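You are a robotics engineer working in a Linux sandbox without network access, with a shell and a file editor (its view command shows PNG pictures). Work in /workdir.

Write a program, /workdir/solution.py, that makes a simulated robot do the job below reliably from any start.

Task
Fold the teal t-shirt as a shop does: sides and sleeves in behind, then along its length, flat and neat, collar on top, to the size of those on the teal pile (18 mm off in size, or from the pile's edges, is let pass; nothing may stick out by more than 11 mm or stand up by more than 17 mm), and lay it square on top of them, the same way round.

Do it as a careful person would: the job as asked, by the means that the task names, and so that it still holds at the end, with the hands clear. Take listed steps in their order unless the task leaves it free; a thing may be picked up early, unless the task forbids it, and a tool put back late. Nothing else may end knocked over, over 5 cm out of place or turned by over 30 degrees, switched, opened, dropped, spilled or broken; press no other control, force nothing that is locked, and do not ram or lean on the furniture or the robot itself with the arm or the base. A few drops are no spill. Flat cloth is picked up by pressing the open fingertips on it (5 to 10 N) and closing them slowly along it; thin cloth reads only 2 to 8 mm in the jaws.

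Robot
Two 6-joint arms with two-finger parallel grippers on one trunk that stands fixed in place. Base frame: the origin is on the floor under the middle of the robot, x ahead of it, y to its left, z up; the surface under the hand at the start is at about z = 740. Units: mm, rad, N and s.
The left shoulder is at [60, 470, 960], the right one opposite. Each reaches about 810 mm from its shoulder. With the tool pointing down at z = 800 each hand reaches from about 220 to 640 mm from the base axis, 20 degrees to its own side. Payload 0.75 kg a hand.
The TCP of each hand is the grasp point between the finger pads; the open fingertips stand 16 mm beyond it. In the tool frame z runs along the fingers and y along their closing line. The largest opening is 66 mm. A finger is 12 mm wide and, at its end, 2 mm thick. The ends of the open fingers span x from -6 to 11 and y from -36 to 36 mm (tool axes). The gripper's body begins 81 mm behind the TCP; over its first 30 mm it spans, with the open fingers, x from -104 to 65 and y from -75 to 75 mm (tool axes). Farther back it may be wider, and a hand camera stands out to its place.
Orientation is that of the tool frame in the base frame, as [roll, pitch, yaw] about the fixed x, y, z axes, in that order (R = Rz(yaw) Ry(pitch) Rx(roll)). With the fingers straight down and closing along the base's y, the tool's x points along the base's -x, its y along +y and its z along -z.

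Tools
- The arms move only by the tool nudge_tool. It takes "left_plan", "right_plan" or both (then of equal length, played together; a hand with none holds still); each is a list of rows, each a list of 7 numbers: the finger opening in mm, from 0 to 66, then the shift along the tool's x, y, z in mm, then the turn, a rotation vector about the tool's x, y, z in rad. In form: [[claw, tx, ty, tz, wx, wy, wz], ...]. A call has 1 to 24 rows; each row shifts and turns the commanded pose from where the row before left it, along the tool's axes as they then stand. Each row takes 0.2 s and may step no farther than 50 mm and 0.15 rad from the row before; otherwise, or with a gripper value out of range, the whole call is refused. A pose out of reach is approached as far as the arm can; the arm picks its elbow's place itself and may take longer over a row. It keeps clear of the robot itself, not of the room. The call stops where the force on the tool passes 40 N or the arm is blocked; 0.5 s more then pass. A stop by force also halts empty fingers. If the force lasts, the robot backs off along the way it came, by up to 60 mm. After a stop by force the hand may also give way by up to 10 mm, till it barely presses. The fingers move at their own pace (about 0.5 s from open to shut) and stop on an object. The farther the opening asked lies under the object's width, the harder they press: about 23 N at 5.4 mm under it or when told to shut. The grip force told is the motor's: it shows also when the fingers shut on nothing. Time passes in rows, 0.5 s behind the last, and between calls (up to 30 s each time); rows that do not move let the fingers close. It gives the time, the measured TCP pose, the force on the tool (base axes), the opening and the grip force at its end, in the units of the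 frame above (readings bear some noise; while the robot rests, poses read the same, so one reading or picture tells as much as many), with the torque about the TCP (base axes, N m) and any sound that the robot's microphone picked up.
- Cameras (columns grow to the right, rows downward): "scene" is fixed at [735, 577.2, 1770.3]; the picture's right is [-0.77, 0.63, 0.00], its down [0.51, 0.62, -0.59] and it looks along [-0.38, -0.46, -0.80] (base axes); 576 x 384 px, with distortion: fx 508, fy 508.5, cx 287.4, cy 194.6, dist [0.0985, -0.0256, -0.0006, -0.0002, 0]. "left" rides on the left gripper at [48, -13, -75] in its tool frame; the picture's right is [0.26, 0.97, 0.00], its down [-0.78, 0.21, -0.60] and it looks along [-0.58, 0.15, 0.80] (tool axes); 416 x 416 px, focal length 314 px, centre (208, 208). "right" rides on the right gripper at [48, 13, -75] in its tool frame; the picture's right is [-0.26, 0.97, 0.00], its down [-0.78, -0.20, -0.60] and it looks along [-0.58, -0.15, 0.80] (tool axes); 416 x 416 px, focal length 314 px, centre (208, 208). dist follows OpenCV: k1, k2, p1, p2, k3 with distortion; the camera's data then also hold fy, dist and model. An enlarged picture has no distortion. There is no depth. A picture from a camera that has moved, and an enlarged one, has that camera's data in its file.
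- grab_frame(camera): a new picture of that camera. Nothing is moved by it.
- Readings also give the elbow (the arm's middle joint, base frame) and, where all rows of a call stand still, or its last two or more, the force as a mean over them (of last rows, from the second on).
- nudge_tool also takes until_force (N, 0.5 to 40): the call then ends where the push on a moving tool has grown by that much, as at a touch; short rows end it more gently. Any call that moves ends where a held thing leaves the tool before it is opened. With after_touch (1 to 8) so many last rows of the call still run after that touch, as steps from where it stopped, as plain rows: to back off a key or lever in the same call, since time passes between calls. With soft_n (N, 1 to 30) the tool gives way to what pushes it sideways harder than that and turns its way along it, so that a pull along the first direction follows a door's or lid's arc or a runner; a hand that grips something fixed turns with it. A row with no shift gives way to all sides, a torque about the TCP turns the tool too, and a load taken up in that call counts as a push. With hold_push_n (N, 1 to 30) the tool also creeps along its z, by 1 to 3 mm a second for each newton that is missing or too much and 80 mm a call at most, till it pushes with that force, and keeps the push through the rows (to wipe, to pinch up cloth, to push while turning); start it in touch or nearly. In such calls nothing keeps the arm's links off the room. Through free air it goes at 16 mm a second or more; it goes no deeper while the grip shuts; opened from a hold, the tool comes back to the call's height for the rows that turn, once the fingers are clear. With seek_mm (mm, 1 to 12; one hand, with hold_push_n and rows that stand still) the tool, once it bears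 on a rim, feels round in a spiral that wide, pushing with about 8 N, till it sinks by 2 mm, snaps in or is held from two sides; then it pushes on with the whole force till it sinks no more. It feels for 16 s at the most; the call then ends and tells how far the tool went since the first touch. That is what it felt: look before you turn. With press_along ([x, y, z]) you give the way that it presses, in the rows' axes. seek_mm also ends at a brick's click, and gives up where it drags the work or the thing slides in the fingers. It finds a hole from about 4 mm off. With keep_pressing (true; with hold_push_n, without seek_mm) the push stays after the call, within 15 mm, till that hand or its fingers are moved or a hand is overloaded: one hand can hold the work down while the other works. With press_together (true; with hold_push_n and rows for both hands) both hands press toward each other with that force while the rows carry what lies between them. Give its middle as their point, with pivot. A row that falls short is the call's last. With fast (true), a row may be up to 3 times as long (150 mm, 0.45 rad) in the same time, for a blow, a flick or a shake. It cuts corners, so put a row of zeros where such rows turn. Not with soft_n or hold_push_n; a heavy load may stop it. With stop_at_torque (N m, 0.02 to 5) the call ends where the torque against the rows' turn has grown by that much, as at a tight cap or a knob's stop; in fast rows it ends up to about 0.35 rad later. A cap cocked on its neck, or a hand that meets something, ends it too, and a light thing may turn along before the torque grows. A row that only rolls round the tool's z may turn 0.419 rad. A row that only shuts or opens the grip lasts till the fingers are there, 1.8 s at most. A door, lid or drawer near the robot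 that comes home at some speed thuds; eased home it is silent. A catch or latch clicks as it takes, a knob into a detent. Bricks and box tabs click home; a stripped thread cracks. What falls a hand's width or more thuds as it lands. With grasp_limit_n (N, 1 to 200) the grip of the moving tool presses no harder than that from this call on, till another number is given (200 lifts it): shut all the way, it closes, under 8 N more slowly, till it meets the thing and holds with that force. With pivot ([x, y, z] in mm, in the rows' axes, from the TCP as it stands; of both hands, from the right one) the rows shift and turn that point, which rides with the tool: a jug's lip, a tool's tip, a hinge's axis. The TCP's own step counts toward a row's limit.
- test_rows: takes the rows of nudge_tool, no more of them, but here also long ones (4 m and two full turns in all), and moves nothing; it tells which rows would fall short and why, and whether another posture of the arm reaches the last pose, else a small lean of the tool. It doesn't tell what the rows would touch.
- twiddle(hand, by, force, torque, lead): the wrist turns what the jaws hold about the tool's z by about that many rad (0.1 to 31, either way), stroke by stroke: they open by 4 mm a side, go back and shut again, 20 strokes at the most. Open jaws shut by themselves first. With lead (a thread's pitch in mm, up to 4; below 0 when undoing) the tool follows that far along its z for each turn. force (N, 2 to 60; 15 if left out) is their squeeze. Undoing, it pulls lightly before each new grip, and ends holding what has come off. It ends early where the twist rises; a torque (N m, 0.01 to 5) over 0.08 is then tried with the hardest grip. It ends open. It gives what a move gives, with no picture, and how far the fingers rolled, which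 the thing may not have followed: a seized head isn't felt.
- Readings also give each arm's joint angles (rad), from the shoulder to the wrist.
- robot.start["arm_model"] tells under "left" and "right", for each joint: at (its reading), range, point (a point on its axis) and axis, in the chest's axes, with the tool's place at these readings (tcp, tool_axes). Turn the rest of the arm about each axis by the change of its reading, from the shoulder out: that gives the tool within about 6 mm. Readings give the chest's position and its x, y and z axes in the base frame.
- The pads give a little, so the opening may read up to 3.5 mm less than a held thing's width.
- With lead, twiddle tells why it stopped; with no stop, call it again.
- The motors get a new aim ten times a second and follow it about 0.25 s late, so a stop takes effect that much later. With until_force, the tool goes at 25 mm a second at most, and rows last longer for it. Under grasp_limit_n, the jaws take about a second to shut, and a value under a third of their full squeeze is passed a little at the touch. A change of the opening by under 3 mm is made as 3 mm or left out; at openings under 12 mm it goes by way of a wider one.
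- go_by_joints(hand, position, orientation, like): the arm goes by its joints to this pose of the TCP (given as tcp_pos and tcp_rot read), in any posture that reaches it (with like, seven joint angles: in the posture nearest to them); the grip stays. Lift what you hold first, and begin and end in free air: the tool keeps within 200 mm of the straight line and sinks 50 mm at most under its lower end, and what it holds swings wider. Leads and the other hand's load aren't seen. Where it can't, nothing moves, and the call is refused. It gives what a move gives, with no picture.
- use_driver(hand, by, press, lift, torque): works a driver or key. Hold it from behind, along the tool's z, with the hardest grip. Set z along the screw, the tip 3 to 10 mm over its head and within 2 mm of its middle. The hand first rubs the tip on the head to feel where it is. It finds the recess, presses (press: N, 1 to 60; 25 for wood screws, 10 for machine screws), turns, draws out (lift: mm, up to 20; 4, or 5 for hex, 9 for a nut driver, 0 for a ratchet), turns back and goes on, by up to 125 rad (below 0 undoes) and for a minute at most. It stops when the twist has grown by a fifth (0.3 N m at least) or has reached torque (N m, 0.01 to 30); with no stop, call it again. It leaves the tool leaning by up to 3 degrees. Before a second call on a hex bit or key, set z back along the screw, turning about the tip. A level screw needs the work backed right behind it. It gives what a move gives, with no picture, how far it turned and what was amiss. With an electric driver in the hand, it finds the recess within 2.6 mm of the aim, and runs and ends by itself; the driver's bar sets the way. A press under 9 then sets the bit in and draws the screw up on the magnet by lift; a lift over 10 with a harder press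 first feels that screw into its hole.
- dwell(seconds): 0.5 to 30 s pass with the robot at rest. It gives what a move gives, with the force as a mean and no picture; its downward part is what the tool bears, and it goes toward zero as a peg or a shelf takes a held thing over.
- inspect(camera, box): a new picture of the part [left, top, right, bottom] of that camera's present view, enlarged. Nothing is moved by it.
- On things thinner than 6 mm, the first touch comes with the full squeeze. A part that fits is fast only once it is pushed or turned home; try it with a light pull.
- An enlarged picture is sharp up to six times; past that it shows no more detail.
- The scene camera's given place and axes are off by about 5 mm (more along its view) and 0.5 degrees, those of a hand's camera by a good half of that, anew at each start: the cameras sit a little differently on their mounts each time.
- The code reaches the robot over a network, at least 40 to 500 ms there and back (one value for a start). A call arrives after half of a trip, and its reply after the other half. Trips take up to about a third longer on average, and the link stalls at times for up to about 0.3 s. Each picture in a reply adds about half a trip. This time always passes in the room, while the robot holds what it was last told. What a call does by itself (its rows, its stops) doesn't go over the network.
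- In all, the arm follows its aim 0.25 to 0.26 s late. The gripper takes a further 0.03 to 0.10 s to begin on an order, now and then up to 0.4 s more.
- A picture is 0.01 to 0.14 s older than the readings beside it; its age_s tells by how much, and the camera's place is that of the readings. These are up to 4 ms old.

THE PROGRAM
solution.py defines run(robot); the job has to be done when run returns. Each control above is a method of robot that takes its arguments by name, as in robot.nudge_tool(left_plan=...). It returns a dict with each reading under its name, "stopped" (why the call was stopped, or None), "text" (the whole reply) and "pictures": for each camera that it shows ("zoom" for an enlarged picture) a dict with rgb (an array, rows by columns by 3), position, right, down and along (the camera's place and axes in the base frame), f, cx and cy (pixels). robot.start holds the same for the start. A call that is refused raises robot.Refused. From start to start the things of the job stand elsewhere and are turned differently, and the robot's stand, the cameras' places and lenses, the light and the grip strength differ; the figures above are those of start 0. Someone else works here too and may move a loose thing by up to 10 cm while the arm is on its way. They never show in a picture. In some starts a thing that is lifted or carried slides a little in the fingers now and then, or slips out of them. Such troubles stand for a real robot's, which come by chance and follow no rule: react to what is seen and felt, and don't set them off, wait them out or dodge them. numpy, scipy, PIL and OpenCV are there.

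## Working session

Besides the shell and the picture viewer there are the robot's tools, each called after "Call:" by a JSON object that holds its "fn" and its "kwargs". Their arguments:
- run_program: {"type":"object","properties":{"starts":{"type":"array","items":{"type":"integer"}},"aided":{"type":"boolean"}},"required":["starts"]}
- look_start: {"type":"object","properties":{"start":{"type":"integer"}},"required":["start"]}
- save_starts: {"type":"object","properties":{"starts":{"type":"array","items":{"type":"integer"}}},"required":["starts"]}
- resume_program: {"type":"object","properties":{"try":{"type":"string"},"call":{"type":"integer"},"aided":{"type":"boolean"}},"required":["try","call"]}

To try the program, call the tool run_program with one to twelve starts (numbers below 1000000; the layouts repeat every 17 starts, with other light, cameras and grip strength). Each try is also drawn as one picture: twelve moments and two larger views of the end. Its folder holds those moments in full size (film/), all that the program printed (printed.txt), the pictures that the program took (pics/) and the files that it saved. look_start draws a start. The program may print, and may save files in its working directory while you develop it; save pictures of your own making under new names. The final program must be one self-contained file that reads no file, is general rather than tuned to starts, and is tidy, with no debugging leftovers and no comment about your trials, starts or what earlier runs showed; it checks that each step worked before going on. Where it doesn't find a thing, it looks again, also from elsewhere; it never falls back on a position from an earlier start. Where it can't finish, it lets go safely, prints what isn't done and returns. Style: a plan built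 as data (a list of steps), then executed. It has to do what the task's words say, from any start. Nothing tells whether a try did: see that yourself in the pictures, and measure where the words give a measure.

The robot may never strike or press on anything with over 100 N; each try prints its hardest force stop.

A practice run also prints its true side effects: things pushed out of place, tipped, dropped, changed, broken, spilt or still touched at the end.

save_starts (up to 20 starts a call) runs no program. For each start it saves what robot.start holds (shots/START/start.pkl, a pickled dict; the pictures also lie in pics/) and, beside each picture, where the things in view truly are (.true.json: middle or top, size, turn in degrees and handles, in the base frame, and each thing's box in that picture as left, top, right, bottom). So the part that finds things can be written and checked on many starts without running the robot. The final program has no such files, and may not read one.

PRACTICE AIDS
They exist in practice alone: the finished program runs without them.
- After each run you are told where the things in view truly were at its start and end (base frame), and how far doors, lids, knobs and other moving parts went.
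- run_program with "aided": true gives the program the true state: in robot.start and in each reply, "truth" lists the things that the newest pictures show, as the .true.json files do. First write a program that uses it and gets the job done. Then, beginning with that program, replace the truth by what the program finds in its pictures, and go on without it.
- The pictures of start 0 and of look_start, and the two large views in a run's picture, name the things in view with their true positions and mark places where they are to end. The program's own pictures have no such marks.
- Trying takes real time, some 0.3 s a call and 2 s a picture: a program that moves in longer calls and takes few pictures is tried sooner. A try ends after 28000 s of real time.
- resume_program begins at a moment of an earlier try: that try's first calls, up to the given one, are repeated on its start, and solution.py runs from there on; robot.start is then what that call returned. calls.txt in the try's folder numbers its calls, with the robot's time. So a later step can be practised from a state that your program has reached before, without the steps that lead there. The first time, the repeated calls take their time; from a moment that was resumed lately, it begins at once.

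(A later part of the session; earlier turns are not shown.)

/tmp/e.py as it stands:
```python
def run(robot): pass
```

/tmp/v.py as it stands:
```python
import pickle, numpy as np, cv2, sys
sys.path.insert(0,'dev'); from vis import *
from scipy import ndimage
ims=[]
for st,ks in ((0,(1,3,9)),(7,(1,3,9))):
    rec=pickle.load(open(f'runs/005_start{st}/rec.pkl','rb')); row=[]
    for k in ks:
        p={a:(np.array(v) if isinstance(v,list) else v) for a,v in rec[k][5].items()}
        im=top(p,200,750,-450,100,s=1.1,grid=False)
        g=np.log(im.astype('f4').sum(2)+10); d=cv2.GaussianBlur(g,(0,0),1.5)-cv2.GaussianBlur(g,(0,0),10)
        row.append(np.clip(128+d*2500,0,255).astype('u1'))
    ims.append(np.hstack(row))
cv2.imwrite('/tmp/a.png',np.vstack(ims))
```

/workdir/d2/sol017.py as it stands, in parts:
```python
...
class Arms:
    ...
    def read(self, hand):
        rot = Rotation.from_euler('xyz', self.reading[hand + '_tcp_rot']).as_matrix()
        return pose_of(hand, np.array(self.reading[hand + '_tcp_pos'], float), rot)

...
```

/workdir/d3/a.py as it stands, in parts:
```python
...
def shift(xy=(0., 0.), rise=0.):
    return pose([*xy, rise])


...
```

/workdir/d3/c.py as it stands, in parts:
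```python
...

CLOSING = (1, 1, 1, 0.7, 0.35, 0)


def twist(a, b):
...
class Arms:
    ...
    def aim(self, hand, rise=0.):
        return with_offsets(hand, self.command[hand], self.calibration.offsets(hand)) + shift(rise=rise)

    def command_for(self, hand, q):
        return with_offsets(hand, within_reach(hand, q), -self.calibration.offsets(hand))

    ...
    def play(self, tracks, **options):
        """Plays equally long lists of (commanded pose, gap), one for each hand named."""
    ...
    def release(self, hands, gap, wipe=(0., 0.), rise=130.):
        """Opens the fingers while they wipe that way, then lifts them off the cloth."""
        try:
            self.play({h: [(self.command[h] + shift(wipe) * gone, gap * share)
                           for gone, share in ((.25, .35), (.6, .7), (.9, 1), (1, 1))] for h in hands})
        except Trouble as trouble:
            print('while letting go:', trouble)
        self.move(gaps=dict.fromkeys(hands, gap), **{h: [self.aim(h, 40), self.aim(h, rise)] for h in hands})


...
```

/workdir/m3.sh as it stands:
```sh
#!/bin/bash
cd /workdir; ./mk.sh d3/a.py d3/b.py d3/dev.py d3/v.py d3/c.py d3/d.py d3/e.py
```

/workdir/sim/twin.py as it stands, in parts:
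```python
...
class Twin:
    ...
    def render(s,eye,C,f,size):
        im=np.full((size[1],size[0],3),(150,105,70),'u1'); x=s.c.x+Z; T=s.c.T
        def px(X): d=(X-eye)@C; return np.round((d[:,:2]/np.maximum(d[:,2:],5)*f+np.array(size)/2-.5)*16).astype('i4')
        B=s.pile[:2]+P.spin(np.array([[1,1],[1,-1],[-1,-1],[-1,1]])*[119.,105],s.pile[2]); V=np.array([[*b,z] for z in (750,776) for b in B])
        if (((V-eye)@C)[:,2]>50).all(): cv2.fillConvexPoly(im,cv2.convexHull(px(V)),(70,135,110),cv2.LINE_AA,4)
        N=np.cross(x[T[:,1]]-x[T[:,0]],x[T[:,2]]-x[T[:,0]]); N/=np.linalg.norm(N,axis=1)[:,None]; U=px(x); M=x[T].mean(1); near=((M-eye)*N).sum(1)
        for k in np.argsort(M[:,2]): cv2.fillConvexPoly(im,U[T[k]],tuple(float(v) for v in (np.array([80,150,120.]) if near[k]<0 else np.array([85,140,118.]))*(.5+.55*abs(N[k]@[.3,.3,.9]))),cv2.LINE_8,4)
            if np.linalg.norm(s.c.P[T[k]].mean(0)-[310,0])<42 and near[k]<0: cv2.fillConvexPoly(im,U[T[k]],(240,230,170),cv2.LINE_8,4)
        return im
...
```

```bash
cd /workdir/d3; cat e.py v.py dev.py
```

```text
# ---------------------------------------------------------------- the steps

OVERVIEW = [((340, 215, 1260), (340, 100), 1.57), ((450, 215, 1230), (610, 100), 1.57)]
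SURVEY = [((300, 250, 1250), (450, 200), -2.4), ((330, 300, 1150), (480, 250), 0), ((450, 250, 1050), (500, 300), 0),
          ((330, 520, 1200), (480, 560), 0), ((400, 500, 1250), (450, 520), 1.7), ((330, 330, 1250), (480, 200), 1.57)] + OVERVIEW
STRIP_EDGE, STRIP_TURN = np.array([280., 112.]), 0.1


class Job:
    """What the steps share: the arms, the pile's place and where it belongs, and the shirt as last seen."""

    def __init__(self, robot):
        self.arms = Arms(robot)
        self.pile = self.home = self.shirt = None
        self.first_way, self.regrasps, self.on_pile = (0, 1), 1, False

    def sweep(self, stations, middle=0.):
        """Views from the left hand's stations and their mirror images for the right hand."""
        views = []
        for (x, y, z), (to_x, to_y), down in stations:
            views += self.arms.look(**{h: looking(h, [x, middle + s * y, z], [to_x, middle + s * to_y], s * down)
                                       for h, s in SIDE.items()})
        return views

    def find_shirt(self, views, height=0.):
        pieces = Map(views, height).pieces(footprint(self.pile, 18))
        expect(pieces, 'the shirt is not in sight')
        self.shirt = pieces[0]
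        return self.shirt

    def overview(self, middle=0., height=0., name='o'):
        order = -1 if self.arms.where('left')[0] > 430 else 1
        views = self.sweep(OVERVIEW[::order], middle)
        record(self, views, name, middle)  # DEV
        return self.find_shirt(views, height)

    def find_pile(self, near, without=False):
        """Looks down on the pile, from a second place if it is not where it was expected."""
        for _ in range(3):
            views = self.arms.look(right=looking_down('right', near[:2]))
            pieces = Map(views, PILE_TOP + (11 if self.on_pile else -5)).pieces(without, 15000)
            expect(pieces, 'the pile is not in sight')
            shape = min(pieces, key=lambda piece: np.linalg.norm(piece.middle - near[:2]))
            self.pile, size = shape.box(near[2])
            record_pile(self, views, size)  # DEV
            if np.linalg.norm((self.pile - near)[:2]) < 45:
                break
            near = self.pile
        return shape

    def slide_pile(self, goal, weights, left_limit, without=False):
        for _ in range(5):
            off = off_goal(self.pile, goal, weights)[0]
            if off < 14:
                break
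            push, cost = next_push(self.pile, goal, weights, left_limit)
            log('PUSH', self.pile.round(2), goal.round(2), round(off), 'cost', round(cost), push.places[-1, 0].round(2))  # DEV
            if cost > 1.5 * off - 6:
                break
            push_pile(self.arms, push)
            self.find_pile(push.places[-1, 0], without)
        return off_goal(self.pile, goal, weights)[0]


def survey(job):
    """Calibrates the arms on the table's marks, and finds the pile and the shirt."""
    views = []
    for middle in (0., -120., 120.):
        views += job.sweep(SURVEY if not views else SURVEY[3:], middle)
        agreeing = [job.arms.calibration.fit(views, reach) for reach in (70, 16)][-1]
        log(agreeing)  # DEV
        for piece in Map(views, PILE_TOP - 5).pieces():
            emblem = piece.emblem()
            if emblem is not None:
                place, size = piece.box(angle_of(piece.middle - emblem))
                log('PIECE', place.round(2), size.round(), round(piece.area / size.prod(), 2))  # DEV
                if np.abs(size / 2 - PILE_HALF).max() < 22 and piece.area > 0.8 * size.prod():
                    job.pile = place
        if job.pile is not None and min(agreeing.values()) >= 40:
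            break
    draw(views, 'm0.png')  # DEV
    expect(job.pile is not None, 'the teal pile is not in sight')
    job.find_shirt(views[-6:])


def tip_pose(hand, shirt, toward, depth):
    tip, out = shirt.tip(toward)
    yaws = sorted((angle_of(out), angle_of(-out)), key=lambda yaw: abs(wrap(yaw - azimuth(hand, tip))))
    return pinch_pose(hand, tip - depth * out, yaws)


def take_tip(job, hand, toward, viewpoint, depth=20., shirt=None):
    """Pinches the shirt where it reaches farthest that way, looking anew before each further try."""
    for extra in (0, 8, 16, 40):
        q = tip_pose(hand, shirt or job.find_shirt(job.arms.look(**{hand: viewpoint})), toward, depth + extra)
        shirt = None
        if q is not None:
            job.arms.pinch(44., 7., **{hand: q})
            if job.arms.holds(hand):
                return
            job.arms.release([hand], OPEN)
    raise Trouble('the fingers did not get a corner of the shirt')


def take_corner(job):
    """The left hand takes the shirt by an outer point."""
    ways = [w for w in (job.first_way, (0, 1), (-1, 1), (-1, 0), (1, 0)) if tip_pose('left', job.shirt, w, 20) is not None]
    expect(ways, 'the shirt lies out of reach')
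    tip = job.shirt.tip(ways[0])[0]
    viewpoint = looking('left', [max(tip[0] - 60, 270), tip[1] + 50, 1020], tip)
    job.arms.move(left=viewpoint, right=looking('right', [380, -330, 1100], [420, -100]))
    take_tip(job, 'left', ways[0], viewpoint)


def take_diagonal(job):
    """Hung by one point and trailed aside, the shirt ends in its farthest corner, which the other hand takes."""
    arms, holder = job.arms, 'left'
    for _ in range(job.regrasps):
        free, s = OTHER[holder], SIDE[holder]
        if arms.gap[free] == 0:
            arms.release([free], OPEN, rise=40)
        arms.carry(**{holder: [arms.aim(holder, 150) + shift([-20, -s * 40]), aloft(holder, [350, -s * 50, 1200]),
                               aloft(holder, [320, -s * 110, 1355])],
                      free: [looking(free, [380, -s * 380, 1100], [420, -s * 150])] * 3})
        viewpoint = looking(free, [360, -s * 130, 1080], [380, -s * 30])
        trail = ((320, -110, 1300), (340, 60, 1235), (380, 220, 1110), (400, 390, 960))
        arms.carry(**{holder: [aloft(holder, [x, s * y, z]) for x, y, z in trail],
                      free: [arms.aim(free)] * 2 + [looking(free, [380, -s * 250, 1080], [400, -s * 60]), viewpoint]})
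        take_tip(job, free, (0, -s), viewpoint, 24.)
        holder = free
    arms.carry(**{holder: arms.aim(holder, 150), OTHER[holder]: aloft(OTHER[holder], [380, -SIDE[holder] * 350, 1080])})


def take_sleeves(job):
    """Laid out by its diagonal, the shirt trails its free sleeve near the hand that has the hem, which changes over."""
    arms, middle = job.arms, 115.
    stations = ((330, 1190), (280, 1160), (290, 1110), (420, 1040), (590, 870))
    arms.carry(**{h: [aloft(h, [x, middle + s * 245, z]) for x, z in stations] for h, s in SIDE.items()})
    for hand in ('right', 'left'):
        s = SIDE[hand]
        viewpoint = looking(hand, [350, middle + s * 225, 1130], [380, middle + s * 105])
        arms.move(gaps={hand: OPEN}, **{hand: [arms.aim(hand), arms.aim(hand), arms.aim(hand, 100) + shift([-30, 0]), viewpoint]})
        shirt = job.find_shirt([arms.view(hand)])
        record(job, KEPT_VIEWS[-1:], 'm2')  # DEV
        if hand == 'left' or shirt.tip((-1, 0))[0][1] < middle + 10:
            take_tip(job, hand, (-1, s * 0.36), viewpoint, shirt=shirt)
            break
        take_tip(job, hand, (0.7, -1), looking(hand, [500, -180, 1080], [530, -80]), 24.)
    other = OTHER[hand]
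    arms.carry(**{hand: arms.aim(hand, 230) + shift([0, -80 if hand == 'right' else 0]),
                  other: aloft(other, [500, 280 if other == 'left' else -210, 1020], -0.9 * SIDE[other])})


def side_by_side(middle, half, height, turned=0., inward=0.3):
    line = way(np.pi / 2 + turned)
    return {h: fingers_at(h, np.array(middle) + s * half * line, height, turned - s * np.pi / 2, -s * inward * line)
            for h, s in SIDE.items()}


def lay_by_sleeves(job):
    """Lays the shirt down away from the robot, so that its hem lies flat in front."""
    y = np.clip(job.pile[1] + 415, 0, 40)
    stations = ((380, 205, 470), (250, 225, 460))
    job.arms.carry(**path(*[side_by_side((x, y), half, height) for x, half, height in stations]))
    job.arms.carry(**path(*[side_by_side((x, y), 225, height) for x, height in ((250, 400), (400, 290), (560, 120), (625, 25))]))
    job.arms.release(HANDS, 44.)
    shirt = job.overview(name='m4')
    width = np.linalg.norm(shirt.tip((-1, 1))[0] - shirt.tip((-1, -1))[0])
    log('M4', round(width), shirt.area, shirt.tip((-1, 1))[0], shirt.tip((-1, -1))[0])  # DEV
    expect(290 < width < 385, 'the hem does not lie spread')


def pinch_near(hand, xy, inward, yaw, **options):
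    """The pose for a pinch at xy, or as little farther inward as the arm needs."""
    for depth in (0, 6, 12, 20, 30):
        q = pinch_pose(hand, xy + depth * inward, [yaw], most_turn=0.5, **options)
        if q is not None:
            log('TAKE', hand, xy.round(), round(yaw, 2), depth, q.round(2))  # DEV
            return q
    raise Trouble('the cloth lies out of reach')


def lay_by_hem(job):
    """Hangs the shirt by the corners of its hem and lays it down toward the robot, flat with the collar away."""
    arms = job.arms
    corners = {h: job.shirt.tip((-1, s))[0] for h, s in SIDE.items()}
    line = unit(corners['left'] - corners['right'])
    up = -across(line)
    arms.grasp(34., {h: pinch_near(h, corners[h] + 17 * up - 14 * s * line, up, angle_of(-s * line)) for h, s in SIDE.items()},
               dict.fromkeys(HANDS, 8 * up))
    half = Pair(arms).span / 2 + 4
    rising = (((340, 0), half - 4, 170), ((480, 0), half, 380), ((620, -4), half, 485), ((722, -8), half, 475, -0.06))
    arms.carry(rest=2, **path(*[side_by_side(*station) for station in rising]))
    sinking = ((665, 425), (570, 360), (470, 280), (380, 180), (308, 82), (281, 32))
    arms.carry(**path(*[side_by_side((x, 56 - 0.088 * x), half, height, -0.085) for x, height in sinking]))
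    arms.move(25, **side_by_side((270, 32), half, 6, -0.085, 0.15))
    arms.release(HANDS, 46., (-14, 0))
    shirt = job.overview(15., name='m5')
    hem, along = body_of(shirt)
    widths = np.diff(shirt.edges(hem, along, np.arange(40, 250, 30)), axis=0)[0]
    length, emblem = shirt.span(hem, along)[1], shirt.emblem()
    log('M5', hem.round(), along.round(3), widths.round(), round(length), None if emblem is None else spin(emblem - hem, -angle_of(along)).round())  # DEV
    expect(np.abs(widths - 348).max() < 32 and 435 < length < 505, 'the shirt does not lie flat')
    if emblem is None:
        job.first_way = (-1, -1)
    expect(emblem is not None, 'the shirt lies face down')
    expect(np.abs(spin(emblem - hem, -angle_of(along)) - [length - 168, 0]).max() < 25, 'the shirt does not lie straight')


def body_of(shirt):
    """The middle of the spread shirt's hem, and the way from there to its collar."""
    middle, along = shirt.axis(shirt.middle, way(-0.08), np.arange(-170, 1, 10))
    return middle + along * shirt.span(middle, along, 120)[0], along


def tuck_first_side(job):
    """Hangs the shirt by the line of the first fold, turns it across and lays it down over that side and sleeve."""
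    arms, width = job.arms, V['sw']
    hem, along = body_of(job.shirt)
    right = -across(along)
    at_hem, at_collar = (hem + right * (half - 9) for half in V['halves'])
    ends = job.shirt.span(at_hem, along, 6)[0] + 18, job.shirt.span(at_collar, along, 6)[1] - 21
    poses = {'left': pinch_near('left', at_hem + along * ends[0], along, angle_of(along)),
             'right': pinch_near('right', at_collar + along * ends[1], -along, angle_of(along))}
    arms.grasp(width, poses, {'left': 6 * along, 'right': -6 * along}, least=2.3)
    pair, out, heading = Pair(arms), way(STRIP_TURN), np.pi / 2 + STRIP_TURN
    end = STRIP_EDGE + out * (width / 2 + 5)
    arms.carry(rest=3, **path(pair(pair.middle + [3, 10], pair.heading, 70, keep=1),
                              pair(pair.middle + [5, 45], pair.heading - 0.3, 180, keep=0.5),
                              pair((480, 25), heading + 0.65, 300), pair((575, 110), heading + 0.2, 378),
                              pair(end + 338 * out, heading, 366, slack=-3)))

    def laying(ahead, height):
        return pair(end + ahead * out, heading, height, 0.35, (0, -0.4 * (ahead < 200)), slack=-3)

    arms.carry(38, **path(*[laying(*p) for p in ((310, 305), (250, 238), (195, 168), (160, 125), (95, 70), (50, 35))]))
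    arms.move(25, **path(laying(14, 16), laying(0, 10)))
    arms.settle(**laying(0, 10))
    arms.release(HANDS, width + 4, -out * V['wipe1'])
    shirt = job.overview(STRIP_EDGE[1], 3., name='f0')
    edge, along = near_edge_of(shirt)
    far, near = shirt.edges(edge, along, np.arange(-180, 201, 20))
    emblem = shirt.emblem()
    log('F0', edge.round(), along.round(3), near.round(), (near - far)[-9:].round(), shirt.span(edge, along).round(), None if emblem is None else spin(emblem - edge, -angle_of(along)).round())  # DEV
    expect(emblem is not None and np.abs(near).max() < 20 and np.abs(far[-8:] + 275).max() < 40, 'the first side is not tucked in well')


def near_edge_of(shirt):
    return shirt.axis(STRIP_EDGE + 100 * way(STRIP_TURN), way(np.pi / 2 + STRIP_TURN), np.arange(-170, 171, 10), (0, 1))


def tuck_second_side(job):
    """Lifts the line of the second fold until that side and sleeve hang, and lays it back over them."""
    arms, width = job.arms, V['sw']
    edge, along = near_edge_of(job.shirt)
    out = -across(along)
    at_hem, at_collar = (edge + out * (2 * half - 15) for half in V['halves'])
    ends = job.shirt.span(at_hem, along, 6)[1] - 18, job.shirt.span(at_collar, along, 6)[0] + 21
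    poses = {'left': pinch_near('left', at_hem + along * ends[0], -along, angle_of(-along)),
             'right': pinch_near('right', at_collar + along * ends[1], along, angle_of(along))}
    arms.grasp(width, poses, {'left': -6 * along, 'right': 6 * along}, least=2.3)
    pair = Pair(arms)
    end = pair.middle - out * ((pair.middle - (at_hem + at_collar) / 2) @ out + V['short'])

    def over(back, height, forward=0.):
        return pair(end - back * out, pair.heading, height, forward, keep=1., slack=-3)

    arms.carry(35, rest=2, **path(over(18, 42), over(53, 95), over(98, 133), over(128, V['apex'])))
    arms.carry(28, **path(*[over(back, height, V['lean2']) for back, height in ((124, 112), (87, 66), (47, 34), (13, 16), (0, 10))]))
    arms.settle(**over(0, 10, V['lean2']))
    arms.release(HANDS, width + 4, out * V['wipe2'])
    shirt = job.overview(STRIP_EDGE[1], 6., name='f1')
    collar, along = strip_of(shirt, along)
    widths = np.diff(shirt.edges(collar, along, np.arange(50, 451, 25)), axis=0)[0]
    emblem = shirt.emblem()
    log('F1', collar.round(), along.round(3), widths.round(), shirt.span(collar, along).round(), None if emblem is None else spin(emblem - collar, -angle_of(along)).round())  # DEV
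    expect(emblem is not None and 150 < widths.min() and widths.max() < 250, 'the second side is not tucked in well')


def strip_of(shirt, along):
    """The middle of the strip's collar end, and the way from there along the strip."""
    half = np.diff(shirt.span(shirt.middle, along))[0] / 2 - 45
    middle, along = shirt.axis(shirt.middle, along, np.linspace(-half, half, 30))
    return middle + along * shirt.span(middle, along)[0], along


def fetch_pile(job):
    """Slides the pile up to the shirt, where both hands reach it."""
    limit = job.shirt.points[:, 1].min() - 6
    shirt = grown(job.shirt.mask, 12)
    job.arms.move(left=parked('left'), right=job.arms.aim('right'))
    job.find_pile(job.pile, shirt)
    job.home = job.pile if job.home is None else job.home
    goal = np.array([V['px'], limit - 144, V['pa']])
    off = job.slide_pile(goal, np.array([0.8, 0.9, 75]), limit, shirt)
    log('FETCHED', job.pile.round(2), goal.round(2), round(off))  # DEV
    expect(off < 40, 'the pile did not come near enough')


def fold_onto(job, place, top, along, chest, name):
    """Hangs the strip by the line of its cross fold and lays it down with the collar on top."""
    arms, width = job.arms, V['lw']
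    collar, along = strip_of(job.shirt, along)
    line = -across(along)
    right, left = job.shirt.edges(collar, along, chest + np.arange(-40, 1, 10)).mean(1)
    crease, half = collar + along * chest - line * (right + left) / 2, (left - right) / 2 - V['inset']
    lean = np.arccos((half - 22) / 142) - 0.75
    poses = {h: pinch_near(h, crease + s * half * line, -s * line, angle_of(-s * line), height=4., least_lean=lean) for h, s in SIDE.items()}
    arms.move(gaps=dict.fromkeys(HANDS, width), **{h: poses[h] + shift(s * 40 * line, 150) for h, s in SIDE.items()})
    arms.grasp(width, poses, {h: s * 3 * line for h, s in SIDE.items()}, V['lpush'], least=4.6)
    pair, forward = Pair(arms), way(place[2])
    skew, length = wrap(pair.heading - angle_of(line)), (pair.middle - collar) @ along
    heading = place[2] + np.pi / 2 + 0.7 * skew
    end = place[:2] - forward * (length / 2 - 12) + across(forward) * ((pair.middle - crease) @ line)
    log('FOLD', 'skew', round(skew, 3), 'length', round(length), 'half', round(half), 'lean', round(lean, 2), 'end', end.round())  # DEV

    def both(middle, heading, height, forward=0., slack=V['slack']):
        reached = -pair(middle, heading, height, forward, (lean, lean), slack=slack)['left'][3:5] @ way(heading)
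        return pair(middle, heading, height, forward, (lean, lean + V['sym'] * (reached - lean)), slack=slack)

    toward = -along * V['peel'] if np.cos(pair.heading - heading) > 0.5 else 0. * along
    hanging = both(end + forward * V['hang'], heading, top + 252)
    arms.carry(35, **path(*[both(pair.middle + toward * share, pair.heading, height, slack=8) for share, height in ((0.2, 60), (0.7, 170), (1, 260))]))
    arms.carry(35, **path(both((pair.middle + toward + end + forward * V['hang']) / 2, (pair.heading + heading) / 2, top + 265, slack=8),
                          both(end + forward * V['hang'], heading, top + 252, slack=8)))
    arms.settle(**hanging)
    zoom(arms.robot, name + 'h', at(end + forward * V['hang'], top + 130), (80, 75))  # DEV
    tilt = next((t for t in np.arange(V['flean'], -0.3, -0.05) if reaches('left', both(end - 22 * forward, heading, top + 15, t)['left'])), -0.3)
    log('TILT', round(tilt, 2))  # DEV
    lags = arms.lags(**hanging)
    stations = [both(end + forward * V['hang'] * share, heading, top + height, max(tilt, 0.35 * share))
                for share, height in ((0.89, 203), (0.64, 138), (0.36, 74), (0.16, 38))]
    arms.carry(30, **{h: [q + lags[h] * [1, 1, 0.5, 0, 0, 0] for q in qs] for h, qs in path(*stations).items()})
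    job.on_pile = top > 0
    for _ in range(2):
        arms.settle(**both(end, heading, top + V['plow'], tilt))
    arms.release(HANDS, V['lgap'], -forward * V['lwipe'])
    arms.move(**{h: [arms.aim(h, 40) + shift([30, s * 70]), aloft(h, [380, place[1] + s * 260, 1080])] for h, s in SIDE.items()})


def fold_on_table(job):
    if V['two']:
        place = np.array([395., 75., 0.3])
        fold_onto(job, place, 0., way(np.pi / 2 + STRIP_TURN), V['chest'] + 22, 'g0')
        views = job.sweep(OVERVIEW[:1], 75.)
        job.find_shirt(views, 14.)
        record_packet(job, views, place, 0., 'g0')  # DEV


def fold_onto_pile(job):
    fold_onto(job, job.pile, PILE_TOP, way(0.3 + np.pi) if V['two'] else way(np.pi / 2 + STRIP_TURN), V['chest'], 'g1')
    place = job.pile
    job.find_pile(place)
    record_packet(job, KEPT_VIEWS[-1:], place, PILE_TOP, 'g1')  # DEV
    job.pile = place


def return_pile(job):
    """Slides the pile back to where it stood."""
    off = job.slide_pile(job.home, np.array([0.8, 0.8, 70]), 60., False if job.on_pile else grown(job.shirt.mask, 12))
    job.arms.move(**{h: parked(h) for h in HANDS})
    expect(off < 35, 'the pile is not back in its place')


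def start_over(job):
    """Leaves the shirt loose in the middle of the table, the hands empty and the pile in its place."""
    arms = job.arms
    holder = next((h for h in HANDS if arms.holds(h)), None)
    free = [h for h in HANDS if h != holder]
    arms.release(free, OPEN, rise=90)
    arms.move(**{h: parked(h) for h in free})
    if holder is None and job.on_pile:
        holder, spot = 'right', job.pile[:2] + spin(np.array([70., 60.]), job.pile[2])
        arms.grasp(50., {holder: pinch_near(holder, spot, -way(job.pile[2]), job.pile[2], height=PILE_TOP + 8)},
                   {holder: -20 * way(job.pile[2])})
    if holder:
        lowering = ((340, -60, 1300), (320, 60, 1340), (350, 70, 1150), (370, 110, 960), (380, 190, 830))
        arms.move(**{holder: [arms.aim(holder, 100)] + [aloft(holder, p) for p in lowering]})
        arms.release([holder], OPEN)
    job.on_pile, job.regrasps = False, 2
    job.overview(40., name='r')
    if job.home is not None:
        return_pile(job)


# ---------------------------------------------------------------- the plan

PLAN = [('take the shirt by a corner', take_corner),
        ('take the opposite corner', take_diagonal),
        ('take both sleeves', take_sleeves),
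        ('lay the shirt out by its sleeves', lay_by_sleeves),
        ('lay it flat by its hem', lay_by_hem),
        ('tuck in the first side and sleeve', tuck_first_side),
        ('tuck in the second side and sleeve', tuck_second_side),
        ('fold it on the table', fold_on_table),
        ('slide the pile within reach', fetch_pile),
        ('fold the shirt along its length onto the pile', fold_onto_pile),
        ('slide the pile back', return_pile)]


def run(robot):
    choose_variant(robot)  # DEV
    job = Job(robot)
    survey(job)
    for attempt in range(3):
        try:
            if attempt:
                start_over(job)
            for name, step in PLAN:
                log('STEP', name)  # DEV
                step(job)
                job.first_way = (0.45, 1)
            break
        except Trouble as trouble:
            print(f'{name}: {trouble}')
            log('TROUBLE', name, trouble)  # DEV
            if job.arms.reading['time_s'] > 215:
                break
    finish(job)  # DEV
ORDER=[0,1,2,4,5,6,7,9,11,13,15,16]
def variant(n):
    return dict(pushh=7.,pushlean=.45,sw=40.,halves=((103,103),(96,104))[n//2%2],wipe1=(16,26)[n//6],short=(3,9)[n//3%2],apex=142,lean2=(0.,-.25)[n%2],wipe2=(24,12)[n%2],
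      two=n%2==1,px=(385,400)[n%2],pa=.3,lw=(48.,56.)[n//4%2],inset=(46,38,54)[n%3],lpush=9.,slack=1,sym=(1.,0.)[n//2%3==2],peel=120,hang=(222,236)[n//6],flean=.35,plow=(17,24)[n//2%2],lgap=44.,lwipe=20,chest=243)
import pickle
V={}; KEPT_VIEWS=[]; COUNT={}
def log(*a):
    with open('log.txt','a') as f:
        with np.printoptions(suppress=True,linewidth=250): print(*a,file=f)
def cell_of(xy): return (np.asarray(xy,float)-CORNER)/CELL
CENTRES=[(481,137),(368,-62),(354,35),(353,-45),(352,-45),(439,-117),(393,-25),(523,88),(456,96),(423,118),(534,77),(432,64),(552,118),(475,42),(473,42),(490,-160),(544,92)]
def layout(t): return int(np.argmin(np.linalg.norm(np.array(CENTRES)-t['centre'][:2],axis=1)))
def note_move(s,tracks,off):
    r=s.reading
    with np.printoptions(suppress=True,linewidth=250):
        log(' t',r['time_s'],r['stopped'] or '','SHORT' if off>=60 else '',*[f"| {h[0]} {s.where(h)[:3].round(0)} {s.where(h)[3:].round(2)} err {(s.read(h)-s.command[h])[:3].round(0)} F {r[h+'_ft_force']} gap {r[h+'_finger_gap']}" for h in tracks])
def keep_view(v):
    KEPT_VIEWS.append(v)
    with open('views.pkl','ab') as f: pickle.dump({k:x for k,x in v.__dict__.items() if k not in ('colours','clear')},f)
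    log('  view',len(KEPT_VIEWS)-1,v.hand)
def shirt_of(r):
    for t in r.get('truth') or []:
        if t['name']=='teal t-shirt': return t
def tell(robot,cams=('right','left','scene')):
    if 'truth' not in robot.start: return
    for c in cams:
        r=robot.grab_frame(camera=c); t=shirt_of(r)
        for u in r.get('truth') or []:
            if u['name']=='folded teal t-shirt': log('  SLAB',u['centre'],u['yaw'])
        if t: log('  TRUTH',{k:t[k] for k in t if k not in ('name','box','handles')}); return t
def draw(views,name=None,height=0.,pts=(),polys=(),box=None,zoom=1):
    out=np.zeros(MAP_SHAPE+(3,),'u1'); W=np.zeros(MAP_SHAPE)
    for v in views:
        seen=v.from_above(height)[3]; w=seen/(np.linalg.norm(MAP-v.eye[:2],axis=2)+0.35*(v.eye[2]-TABLE))
        im=cv2.remap(np.ascontiguousarray(v.rgb),v.pixels(MAP,height),None,cv2.INTER_LINEAR); b=w>W; out[b]=im[b]; W[b]=w[b]
    out=cv2.resize(out,None,fx=zoom,fy=zoom,interpolation=cv2.INTER_CUBIC)
    c=lambda p:tuple(int(round((t+.5)*zoom-.5)) for t in cell_of(p[:2])[::-1])
    for x in range(200,900,100):
        for y in range(-800,600,100): cv2.circle(out,c((x,y)),1 if y and x!=400 else 2,(255,255,0),-1)
    for k,p in enumerate(pts): cv2.circle(out,c(p),3,[(255,0,0),(255,0,255),(0,0,255),(255,255,255)][k%4],1)
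    for k,P in enumerate(polys): cv2.polylines(out,[np.array([c(p) for p in P],'i4')],True,[(255,0,0),(255,0,255),(0,0,255)][k%3],1)
    if box is not None:
        (i0,j0),(i1,j1)=(np.clip(cell_of(b),0,None).astype(int)*zoom for b in (box[:2],box[2:])); out=out[i0:i1,j0:j1]
    out=np.ascontiguousarray(out[::-1,::-1])
    if name: cv2.imwrite(name,out[...,::-1])
    return out
def numbered(name):
    COUNT[name]=COUNT.get(name,-1)+1; return name+('_%d'%COUNT[name] if COUNT[name] else '')
def record(job,views,name,middle=0.):
    t=tell(job.arms.robot,(views[-1].hand,)) if name!='m2' else None
    draw(views,numbered(name)+'.png',zoom=2,box=np.array([170,-340+middle,770,340+middle]),pts=[np.array(c[:2]) for c in t['own_corners']+[t['neck']]] if t else [])
def outline_at(p): return [p[:2]+spin(np.array(k)*[122,107.5],p[2]) for k in ((1,1),(1,-1),(-1,-1),(-1,1))]
def record_pile(job,views,size):
    log('PILE',job.pile.round(2),size.round()); tell(job.arms.robot,('right',))
    draw(views,numbered('p')+'.png',52 if job.on_pile else 36,zoom=2,box=np.array([*(job.pile[:2]-190),*(job.pile[:2]+190)]),polys=[outline_at(job.pile)])
def zoom(robot,name,p,half=(85,70)):
    c=robot.start['pictures']['scene']
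    d=np.asarray(p,float)-c['position']; x,y=np.array([d@c['right'],d@c['down']])/(d@c['along'])*c['f']+[c['cx'],c['cy']]
    x,y=np.clip(x,half[0],575-half[0]),np.clip(y,half[1],383-half[1]); r=robot.inspect(camera='scene',box=[int(x-half[0]),int(y-half[1]),int(x+half[0]),int(y+half[1])])
    cv2.imwrite(numbered(name)+'.png',r['pictures']['zoom']['rgb'][...,::-1]); t=shirt_of(r)
    if t: log('  TRUTH',name,{k:t[k] for k in t if k not in ('name','box','handles')})
def record_packet(job,views,place,top,name):
    draw(views,numbered(name)+'.png',top+14,zoom=3,box=np.array([*(place[:2]-180),*(place[:2]+180)]),polys=[outline_at(place)])
    s=min(Map(views,top+12).pieces(),key=lambda p:np.linalg.norm(p.middle-place[:2])); u=way(place[2]); e=s.emblem()
    log('PACKET',name,place.round(2),'len',s.span(place[:2],u).round(),'edges',*s.edges(place[:2],u,np.arange(-90,91,30)).round(),'emblem',None if e is None else spin(e-place[:2],-place[2]).round())
    zoom(job.arms.robot,name+'z',at(place[:2],top+20),(70,58))
def finish(job):
    log('HOME',job.home,job.pile); tell(job.arms.robot)
def choose_variant(robot):
    L=layout(shirt_of(robot.start)); V.update(variant(ORDER.index(L) if L in ORDER else 0)); log('layout',L,V)
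```

```bash
cd /workdir/sim; python3 - <<'E'
s=open('twin.py').read()
s=s.replace("for k in np.argsort(M[:,2]): cv2.fillConvexPoly(","for k in np.argsort(M[:,2]):\n            cv2.fillConvexPoly(")
open('twin.py','w').write(s)
E
cat twin.py | sed -n 1,56p; cat w2.py; cat ../mk.sh ../g.py ../ld.py
```

```text
"""mock robot with the surrogate cloth, rendered cameras and clearance checks"""
import sys,os; sys.path[:0]=['/workdir','/workdir/sim']
from cl import *
import solution as P, pickle
np.set_printoptions(suppress=True,precision=2,linewidth=200)
Z=np.array([0,0,740.]); FL=np.diag([-1.,1,-1])
def parts(h,gap):
    s=-1 if h=='left' else 1; g=gap/2
    d=dict(tips=[(x,y*(g+3),16) for x in(-6,11) for y in(-1,1)],fing=[(x*k,y*(g+3+19*k),16-76*k) for x in(-15,15) for y in(-1,1) for k in (.25,.5,1)],rail=[(x,y*max(55,g+42),z) for x in(-20,20) for y in(-1,0,1) for z in(-81,-111)],
      brk=[(x,y*35,z) for x in (-104,-60) for y in(-1,0,1) for z in(-81,-111)],cam=[(x,13*s+y*22,z) for x,z in((65,-70),(75,-100),(40,-65)) for y in(-1,1)],wrist=[(x*35,y*35,z) for x in(-1,1) for y in(-1,1) for z in(-150,-200)])
    return np.vstack(list(d.values())).astype(float),sum([[k]*len(v) for k,v in d.items()],[])
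class Twin:
    class Refused(Exception): pass
    def __init__(s,cloth,pile,seed=0):
        s.start=pickle.load(open('/workdir/shots/0/start.pkl','rb')); s.c=cloth; s.pile=np.array(pile,float); s.t=0; s.seen=set(); s.j={}; s.out=[]; s.rng=np.random.default_rng(seed)
        s.p={h:(np.array(s.start[h+'_tcp_pos'],float),Rot.from_euler('xyz',s.start[h+'_tcp_rot']).as_matrix()) for h in P.HANDS}; s.g={'left':66,'right':66}; s.floor={h:0 for h in P.HANDS}
    def say(s,key,*a):
        key=(key,int(s.t/6))
        if key not in s.seen: s.seen.add(key); s.out.append(' '.join(map(str,('  t',round(s.t),*key[0],*a))))
    def real(s,h):
        p,R=s.p[h]; low=(p+16*R[:,2])[2]-740; return p+[0,0,max(0,2-low)],R
    def reading(s):
        r={'time_s':round(s.t,1),'stopped':None,'text':'','pictures':{}}
        for h in s.p:
            p,R=s.real(h); r[h+'_tcp_pos']=list(p); r[h+'_tcp_rot']=list(Rot.from_matrix(R).as_euler('xyz')); r[h+'_ft_force']=[0,0,0]; r[h+'_finger_gap']=max((2.7 if len(s.c.grips[h]['idx'])<5 else 6.5) if h in s.c.grips else 0,s.g[h])
        return r
    def tip(s,h): p,R=s.real(h); return p+16*R[:,2]-Z,R@FL
    def check(s):
        pts={}
        for h in s.p:
            p,R=s.real(h); q=P.pose_of(h,p,R); j=P.joints(h,q); L,names=parts(h,s.g[h]); X=pts[h]=p+L@R.T
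            if j is None or j[2]<0.3 or j[1]>1.2217 or abs(j[5])>3.05 or j[4]>2.19 or abs(j[3])>3.05: s.say(('UNREACH',h),q.round(2),None if j is None else j.round(2))
            elif h in s.j and np.abs(j-s.j[h]).max()>0.5: s.say(('JUMP',h),q.round(2),s.j[h].round(2),j.round(2))
            if j is not None: s.j[h]=j
            d=np.hypot(np.maximum(X[:,0]-170,0),np.maximum(X[:,2]-830,0))
            if d.min()<12: s.say(('BEAM',h,names[d.argmin()]),round(d.min()),q.round(2))
            k=16+X[16:,2].argmin()
            if X[k,2]<750: s.say(('TABLE',h,names[k]),round(X[k,2]),q.round(2))
            loc=P.spin(X[:,:2]-s.pile[:2],-s.pile[2]); ins=(np.abs(loc)<[125,110]).all(1)&(X[:,2]<785)
            if ins.any() and not s.pushing: s.say(('PILE',h,names[np.flatnonzero(ins)[0]]),q.round(2))
        D=np.linalg.norm(pts['left'][:,None]-pts['right'],axis=2)
        if D.min()<35: i,k=np.unravel_index(D.argmin(),D.shape); s.say(('HANDS',names[i],names[k]),round(D.min()))
    pushing=False
    def nudge_tool(s,left_plan=None,right_plan=None,**kw):
        plans={h:p for h,p in (('left',left_plan),('right',right_plan)) if p is not None}; n=len(next(iter(plans.values()))); c=s.c; w0=dict(s.g); assert 1<=n<=24
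        for k in range(n):
            for h,pl in plans.items():
                r=pl[k]; assert len(pl)==n and np.linalg.norm(r[1:4])<=50 and np.linalg.norm(r[4:])<=0.15 and 0<=r[0]<=66,r
                p,R=s.p[h]; s.p[h]=(p+R@r[1:4],R@Rot.from_rotvec(r[4:]).as_matrix()); s.g[h]=r[0]
                if r[0]>14 and h in c.grips: c.drop(h,sec=.3)
            s.t+=.2; s.check()
            if c.grips and 'hold_push_n' not in kw: c.go(.2,**{h:s.tip(h) for h in c.grips})
        if 'hold_push_n' in kw:
            s.t+=5
            for h in plans:
                p,R=s.tip(h); e=s.rng.normal(0,s.noise,2)
from twin import *
import traceback
def job(n):
    L=P.ORDER[n]; d=f'/workdir/runs/tw_start{L}'; os.system(f'rm -rf {d}; mkdir -p {d}'); os.chdir(d)
    P.V.update(P.variant(n)); P.COUNT.clear()
    c=Cloth(lb=13); c.x[:,0]+=290; r=Twin(c,HOME[L]); r.start['truth']=[]; j=P.Job(r); j.pile=r.pile.copy(); P.log('layout',L,P.V)
    def pushed(arms,push):
        r.pushing=True; c.box=None; old=r.pile.copy(); PUSH(arms,push); r.pile=push.places[-1,0]+r.rng.normal(0,1,3)*[5,5,.03]; r.pushing=False
        if j.on_pile: c.x[:,:2]=r.pile[:2]+P.spin(c.x[:,:2]-old[:2],r.pile[2]-old[2])
        if r.pile[1]>-320: c.box=(np.array([*r.pile[:2],0]),np.array([122,107,41.]),12,r.pile[2])
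    P.push_pile=pushed
    try:
        j.overview(name='m4')
        for name,step in P.PLAN[4:]: P.log('STEP',name); step(j); r.out.append(f'{step.__name__} {r.t:.0f}')
    except Exception as e: r.out.append(traceback.format_exc()[-700:])
    print(n,L,'\n'.join(r.out),flush=True)
PUSH=P.push_pile
pmap(job,[int(v) for v in sys.argv[1].split(',')])
#!/bin/bash
cd /workdir; cat "$@" > solution.py; python3 -m py_compile solution.py && date
import sys,cv2,numpy as np,os
run=sys.argv[1]; starts=sys.argv[2].split(','); names=sys.argv[3].split(','); H=int(sys.argv[4]) if len(sys.argv)>4 else 300
rows=[]
for s in starts:
    row=[]
    for n in names:
        im=cv2.imread(f'/workdir/runs/{run}_start{s}/{n}.png')
        if im is None: continue
        if im.shape[:2]==(420,760): im=im[70:390,90:500]
        im=cv2.resize(im,(im.shape[1]*H//im.shape[0],H),interpolation=cv2.INTER_AREA); cv2.putText(im,f'{s} {n}',(3,12),0,0.45,(0,255,255)); row.append(im)
    if row: rows.append(np.hstack(row))
cols=int(sys.argv[5]) if len(sys.argv)>5 else 1
W=max(r.shape[1] for r in rows); rows=[np.pad(r,((0,0),(0,W-r.shape[1]),(0,0))) for r in rows]
while len(rows)%cols: rows.append(rows[0]*0)
cv2.imwrite('/tmp/a.png',np.vstack([np.hstack(rows[k:k+cols]) for k in range(0,len(rows),cols)]))
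import sys,os,pickle,numpy as np,cv2
sys.path.insert(0,'/workdir')
import solution as S
from r import load
np.set_printoptions(suppress=True,precision=2,linewidth=200)
S.log=lambda *a:None
def views(d):
    out=[]
    for k in load(f'/workdir/runs/{d}/views.pkl'):
        v=S.View.__new__(S.View)
        pic=dict(rgb=k['rgb'],position=k['eye'],right=k['rot'][:,0],down=k['rot'][:,1],along=k['rot'][:,2],f=k['focal'],cx=k['centre'][0]+.5,cy=k['centre'][1]+.5)
        q=S.pose_of(k['hand'],*S.tool_at(S.SHOULDER[k['hand']],k['joints']))
        v.__init__(k['hand'],pic,q); v.__dict__.update(k); out.append(v)
    return out
```

```bash
cd /workdir; ./m3.sh; cd sim; time timeout 560 python3 w2.py 0,1,2,3
```

```text
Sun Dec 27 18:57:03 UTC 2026
0 0 lay_by_hem 44
  t 68 BEAM left rail 5 [264.2  320.72 765.03   0.35   0.03  -1.47]
  t 70 JUMP left [262.61 320.56 805.03   0.35   0.03  -1.47] [-0.86  0.21  2.64  1.31  0.3  -0.66] [-0.86  0.02  2.63  0.82  0.39 -0.14]
tuck_first_side 80
  t 100 UNREACH right [531.26 -86.   765.98  -0.     0.05   1.66] [ 0.67  1.26  0.41  0.04  1.44 -1.  ]
tuck_second_side 111
fold_on_table 111
fetch_pile 146
  t 160 HANDS brk brk 32
  t 162 HANDS brk brk 19
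  t 173 PILE left tips [ 240.39 -254.54  805.98    0.     -1.05   -1.26]
  t 173 PILE right tips [ 280.95 -381.36  806.07   -0.59    0.86    1.88]
  t 173 BEAM left cam 8 [ 234.59 -256.1   805.98    0.     -1.05   -1.26]
  t 174 BEAM left cam 12 [ 232.66 -256.62  845.98    0.     -1.05   -1.26]
fold_onto_pile 186
return_pile 210
1 1 lay_by_hem 44
  t 68 BEAM left rail 5 [264.2  320.72 765.03   0.35   0.03  -1.47]
  t 70 JUMP left [262.61 320.56 805.03   0.35   0.03  -1.47] [-0.86  0.21  2.64  1.31  0.3  -0.66] [-0.86  0.02  2.63  0.82  0.39 -0.14]
tuck_first_side 80
  t 101 UNREACH right [522.52 -88.26 765.73  -0.12   0.14   1.66] [ 0.63  1.24  0.46  0.19  1.45 -1.06]
tuck_second_side 112
  t 129 HANDS brk brk 32
  t 137 JUMP left [291.22 110.57 796.36   0.25  -0.53  -1.23] [-0.91  0.32  2.21 -1.22  0.09  1.51] [-0.95  0.36  2.23 -1.85  0.1   2.1 ]
fold_on_table 151
fetch_pile 187
fold_onto_pile 235
return_pile 259
2 2 lay_by_hem 44
  t 68 BEAM left rail 5 [264.25 320.19 765.03   0.35   0.03  -1.47]
  t 69 JUMP left [262.66 320.03 805.03   0.35   0.03  -1.47] [-0.86  0.21  2.64  1.3   0.3  -0.65] [-0.86  0.03  2.63  0.82  0.39 -0.14]
tuck_first_side 80
  t 100 UNREACH right [534.45 -84.57 765.92  -0.01   0.1    1.67] [ 0.65  1.24  0.46  0.09  1.39 -1.03]
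tuck_second_side 111
fold_on_table 111
fetch_pile 149
  t 164 HANDS brk brk 34
  t 170 JUMP left [ 463.61 -207.12 1033.9     0.64   -1.37   -1.23] [-1.    1.07  0.55 -2.06  0.14  2.17] [-1.    1.06  0.55 -1.41  0.13  1.52]
  t 174 UNREACH left [ 270.83 -262.34  823.97    0.19   -0.91   -1.23] [-1.27  1.3   0.4  -0.16  0.52  0.06]
  t 174 UNREACH left [ 263.68 -265.02  820.06    0.07   -0.86   -1.23] None
fold_onto_pile 189
return_pile 216
3 4 lay_by_hem 44
  t 68 BEAM left rail 5 [264.25 320.19 765.03   0.35   0.03  -1.47]
  t 69 JUMP left [262.66 320.03 805.03   0.35   0.03  -1.47] [-0.86  0.21  2.64  1.3   0.3  -0.65] [-0.86  0.03  2.63  0.82  0.39 -0.14]
tuck_first_side 80
  t 100 UNREACH right [516.39 -87.49 765.62  -0.15   0.16   1.67] [ 0.63  1.24  0.47  0.22  1.47 -1.07]
tuck_second_side 111
  t 130 HANDS brk brk 30
  t 136 JUMP left [355.97 116.   852.41   0.39  -0.6   -1.21] [-0.79  0.24  2.13 -1.02  0.12  1.4 ] [-0.83  0.27  2.17 -1.64  0.1   1.98]
fold_on_table 151
fetch_pile 181
  t 208 BEAM left cam 12 [ 256.93 -183.23  816.99    0.36   -0.63   -1.27]
fold_onto_pile 220
return_pile 248
real	1m15.922s
user	2m15.188s
sys	0m0.907s
```

```bash
cd /workdir; python3 - <<'E'
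s=open('d3/c.py').read()
old=s[s.index("        try:\n            self.play({h: [(self.command[h] + shift(wipe) * gone"):s.index("        except Trouble as trouble:\n            print('while letting go:'")]
new='''        try:
            ends = {h: self.command_for(h, self.aim(h) + shift(wipe)) - self.command[h] for h in hands}
            self.play({h: [(self.command[h] + np.clip(ends[h], -STRIDE, STRIDE) * gone, gap * share)
                           for gone, share in ((.25, .35), (.6, .7), (.9, 1), (1, 1))] for h in hands})
'''
s=s.replace(old,new).replace("CLOSING = (1, 1, 1, 0.7, 0.35, 0)\n","CLOSING = (1, 1, 1, 0.7, 0.35, 0)\nSTRIDE = np.array([50, 50, 50, 0.22, 0.22, 0.1])\n")
open('d3/c.py','w').write(s)
E
./m3.sh; grep -E "STEP|FOLD|TILT|PACKET|M5|F0|F1|PUSH|FETCH|TAKE" runs/tw_start0/log.txt runs/tw_start1/log.txt | cut -c1-260; python3 g.py tw 0,1,2,4 m5,f0,f1,g0,g1h,g1,g1z 230
```

```text
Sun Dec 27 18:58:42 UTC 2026
runs/tw_start0/log.txt:STEP lay it flat by its hem
runs/tw_start0/log.txt:TAKE left [309. 160.] -1.57 0 [309.   160.   756.     0.    -0.    -1.57]
runs/tw_start0/log.txt:TAKE right [ 309. -160.] 1.57 0 [ 309.   -160.    756.      0.      0.      1.57]
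runs/tw_start0/log.txt:M5 [243.  26.] [ 1.   -0.06] [349. 349. 350. 350. 351. 351. 351.] 472 [308.  -2.]
runs/tw_start0/log.txt:STEP tuck in the first side and sleeve
runs/tw_start0/log.txt:TAKE left [254. -69.] -0.06 0 [254.89 -68.55 755.98  -0.05   0.    -0.06]
runs/tw_start0/log.txt:TAKE right [681. -93.] -0.06 6 [663.72 -97.25 750.56   0.79   0.33   0.39]
runs/tw_start0/log.txt:F0 [302. 114.] [-0.09  1.  ] [ 6.  7.  5.  1. -1. -2. -4. -4. -4. -4. -5. -3. -1. -1.  1.  2.  4.  6.  6. 10.] [259. 261. 259. 261. 261. 261. 263. 263. 265.] [-248.  227.] [-86. -94.]
runs/tw_start0/log.txt:STEP tuck in the second side and sleeve
runs/tw_start0/log.txt:TAKE left [474. 341.] -1.48 0 [473.7  340.71 756.     0.    -0.    -1.48]
runs/tw_start0/log.txt:TAKE right [512. -83.] 1.66 0 [512.2  -83.92 755.98  -0.     0.05   1.66]
runs/tw_start0/log.txt:F1 [ 427. -124.] [-0.1   0.99] [197. 187. 184. 184. 187. 191. 191. 193. 194. 195. 199. 201. 207. 208. 207. 208. 209.] [  0. 474.] [163.  -7.]
runs/tw_start0/log.txt:STEP fold it on the table
runs/tw_start0/log.txt:STEP slide the pile within reach
runs/tw_start0/log.txt:PUSH [ 518.13 -534.06   -0.14] [ 385.  -284.     0.3] 256 cost 9 [ 385.  -284.     0.3]
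runs/tw_start0/log.txt:FETCHED [ 373.53 -285.03    0.26] [ 385.  -284.     0.3] 10
runs/tw_start0/log.txt:STEP fold the shirt along its length onto the pile
runs/tw_start0/log.txt:TAKE left [452. 122.] -3.04 0 [460.38 126.99 757.04  -0.53  -0.32  -2.59]
runs/tw_start0/log.txt:TAKE right [352. 112.] 0.1 0 [341.52 110.36 756.05   0.7    0.14   0.2 ]
runs/tw_start0/log.txt:FOLD skew 0.069 length 243 half 51 lean 0.62 end [ 268. -316.]
runs/tw_start0/log.txt:TILT -0.3
runs/tw_start0/log.txt:PACKET g1 [ 373.53 -285.03    0.26] len [-125.  116.] edges [-102. -102. -102. -107. -113. -116. -110.] [107. 107. 105. 105. 106. 102. 102.] emblem [-40.   0.]
runs/tw_start0/log.txt:STEP slide the pile back
runs/tw_start0/log.txt:PUSH [ 373.53 -285.03    0.26] [ 518.13 -534.06   -0.14] 232 cost 8 [ 518.13 -534.06   -0.14]
runs/tw_start1/log.txt:STEP lay it flat by its hem
runs/tw_start1/log.txt:TAKE left [309. 160.] -1.57 0 [309.   160.   756.     0.    -0.    -1.57]
runs/tw_start1/log.txt:TAKE right [ 309. -160.] 1.57 0 [ 309.   -160.    756.      0.      0.      1.57]
runs/tw_start1/log.txt:M5 [243.  26.] [ 1.   -0.06] [349. 349. 350. 350. 351. 351. 351.] 472 [308.  -2.]
runs/tw_start1/log.txt:STEP tuck in the first side and sleeve
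runs/tw_start1/log.txt:TAKE left [254. -69.] -0.06 0 [254.89 -68.55 755.98  -0.05   0.    -0.06]
runs/tw_start1/log.txt:TAKE right [681. -93.] -0.06 6 [663.72 -97.25 750.56   0.79   0.33   0.39]
runs/tw_start1/log.txt:F0 [302. 114.] [-0.09  1.  ] [ 6.  7.  5.  1. -1. -2. -4. -4. -4. -4. -5. -3. -1. -1.  1.  2.  4.  6.  6. 10.] [259. 261. 259. 261. 261. 261. 263. 263. 265.] [-248.  227.] [-86. -94.]
runs/tw_start1/log.txt:STEP tuck in the second side and sleeve
runs/tw_start1/log.txt:TAKE left [474. 341.] -1.48 0 [473.7  340.71 756.     0.    -0.    -1.48]
runs/tw_start1/log.txt:TAKE right [512. -83.] 1.66 0 [512.2  -83.92 755.98  -0.     0.05   1.66]
runs/tw_start1/log.txt:F1 [ 426. -125.] [-0.1   0.99] [195. 187. 185. 184. 186. 187. 189. 187. 189. 189. 194. 195. 203. 207. 207. 208. 209.] [  0. 474.] [163.  -8.]
runs/tw_start1/log.txt:STEP fold it on the table
runs/tw_start1/log.txt:TAKE left [454. 144.] -3.04 0 [461.65 147.61 757.38  -0.54  -0.22  -2.74]
runs/tw_start1/log.txt:TAKE right [342. 133.] 0.1 0 [333.76 129.73 756.93   0.58   0.24   0.4 ]
runs/tw_start1/log.txt:FOLD skew 0.063 length 265 half 56 lean 0.58 end [281.  37.]
runs/tw_start1/log.txt:TILT -0.3
runs/tw_start1/log.txt:PACKET g0 [395.   75.    0.3] len [-143.  114.] edges [-101. -108. -117. -118. -116. -115. -108.] [116. 118. 119. 119. 116.  98. 102.] emblem [-31.   1.]
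runs/tw_start1/log.txt:STEP slide the pile within reach
runs/tw_start1/log.txt:PUSH [ 455.18 -519.92    0.55] [ 400.  -204.     0.3] 289 cost 5 [ 400.  -204.     0.3]
runs/tw_start1/log.txt:FETCHED [ 397.42 -205.57    0.31] [ 400.  -204.     0.3] 3
runs/tw_start1/log.txt:STEP fold the shirt along its length onto the pile
runs/tw_start1/log.txt:TAKE left [252. 115.] -1.4 0 [253.22 122.94 757.93  -0.07  -0.51  -1.7 ]
runs/tw_start1/log.txt:TAKE right [274. -13.] 1.74 0 [275.82 -20.53 757.93  -0.09   0.51   1.74]
runs/tw_start1/log.txt:FOLD skew -0.012 length 244 half 65 lean 0.51 end [ 293. -241.]
runs/tw_start1/log.txt:TILT 0.05
runs/tw_start1/log.txt:PACKET g1 [ 397.42 -205.57    0.31] len [-127.  125.] edges [-113. -113. -111. -122. -127. -135. -119.] [102. 102. 103. 102. 102. 102. 102.] emblem [-12.  -6.]
runs/tw_start1/log.txt:STEP slide the pile back
runs/tw_start1/log.txt:PUSH [ 397.42 -205.57    0.31] [ 455.18 -519.92    0.55] 256 cost 5 [ 455.18 -519.92    0.55][ WARN:0@0.025] global loadsave.cpp:275 findDecoder imread_('/workdir/runs/tw_start0/g0.png'): can't open/read file: check file path/integrity
[ WARN:0@0.078] global loadsave.cpp:275 findDecoder imread_('/workdir/runs/tw_start2/g0.png'): can't open/read file: check file path/integrity
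```

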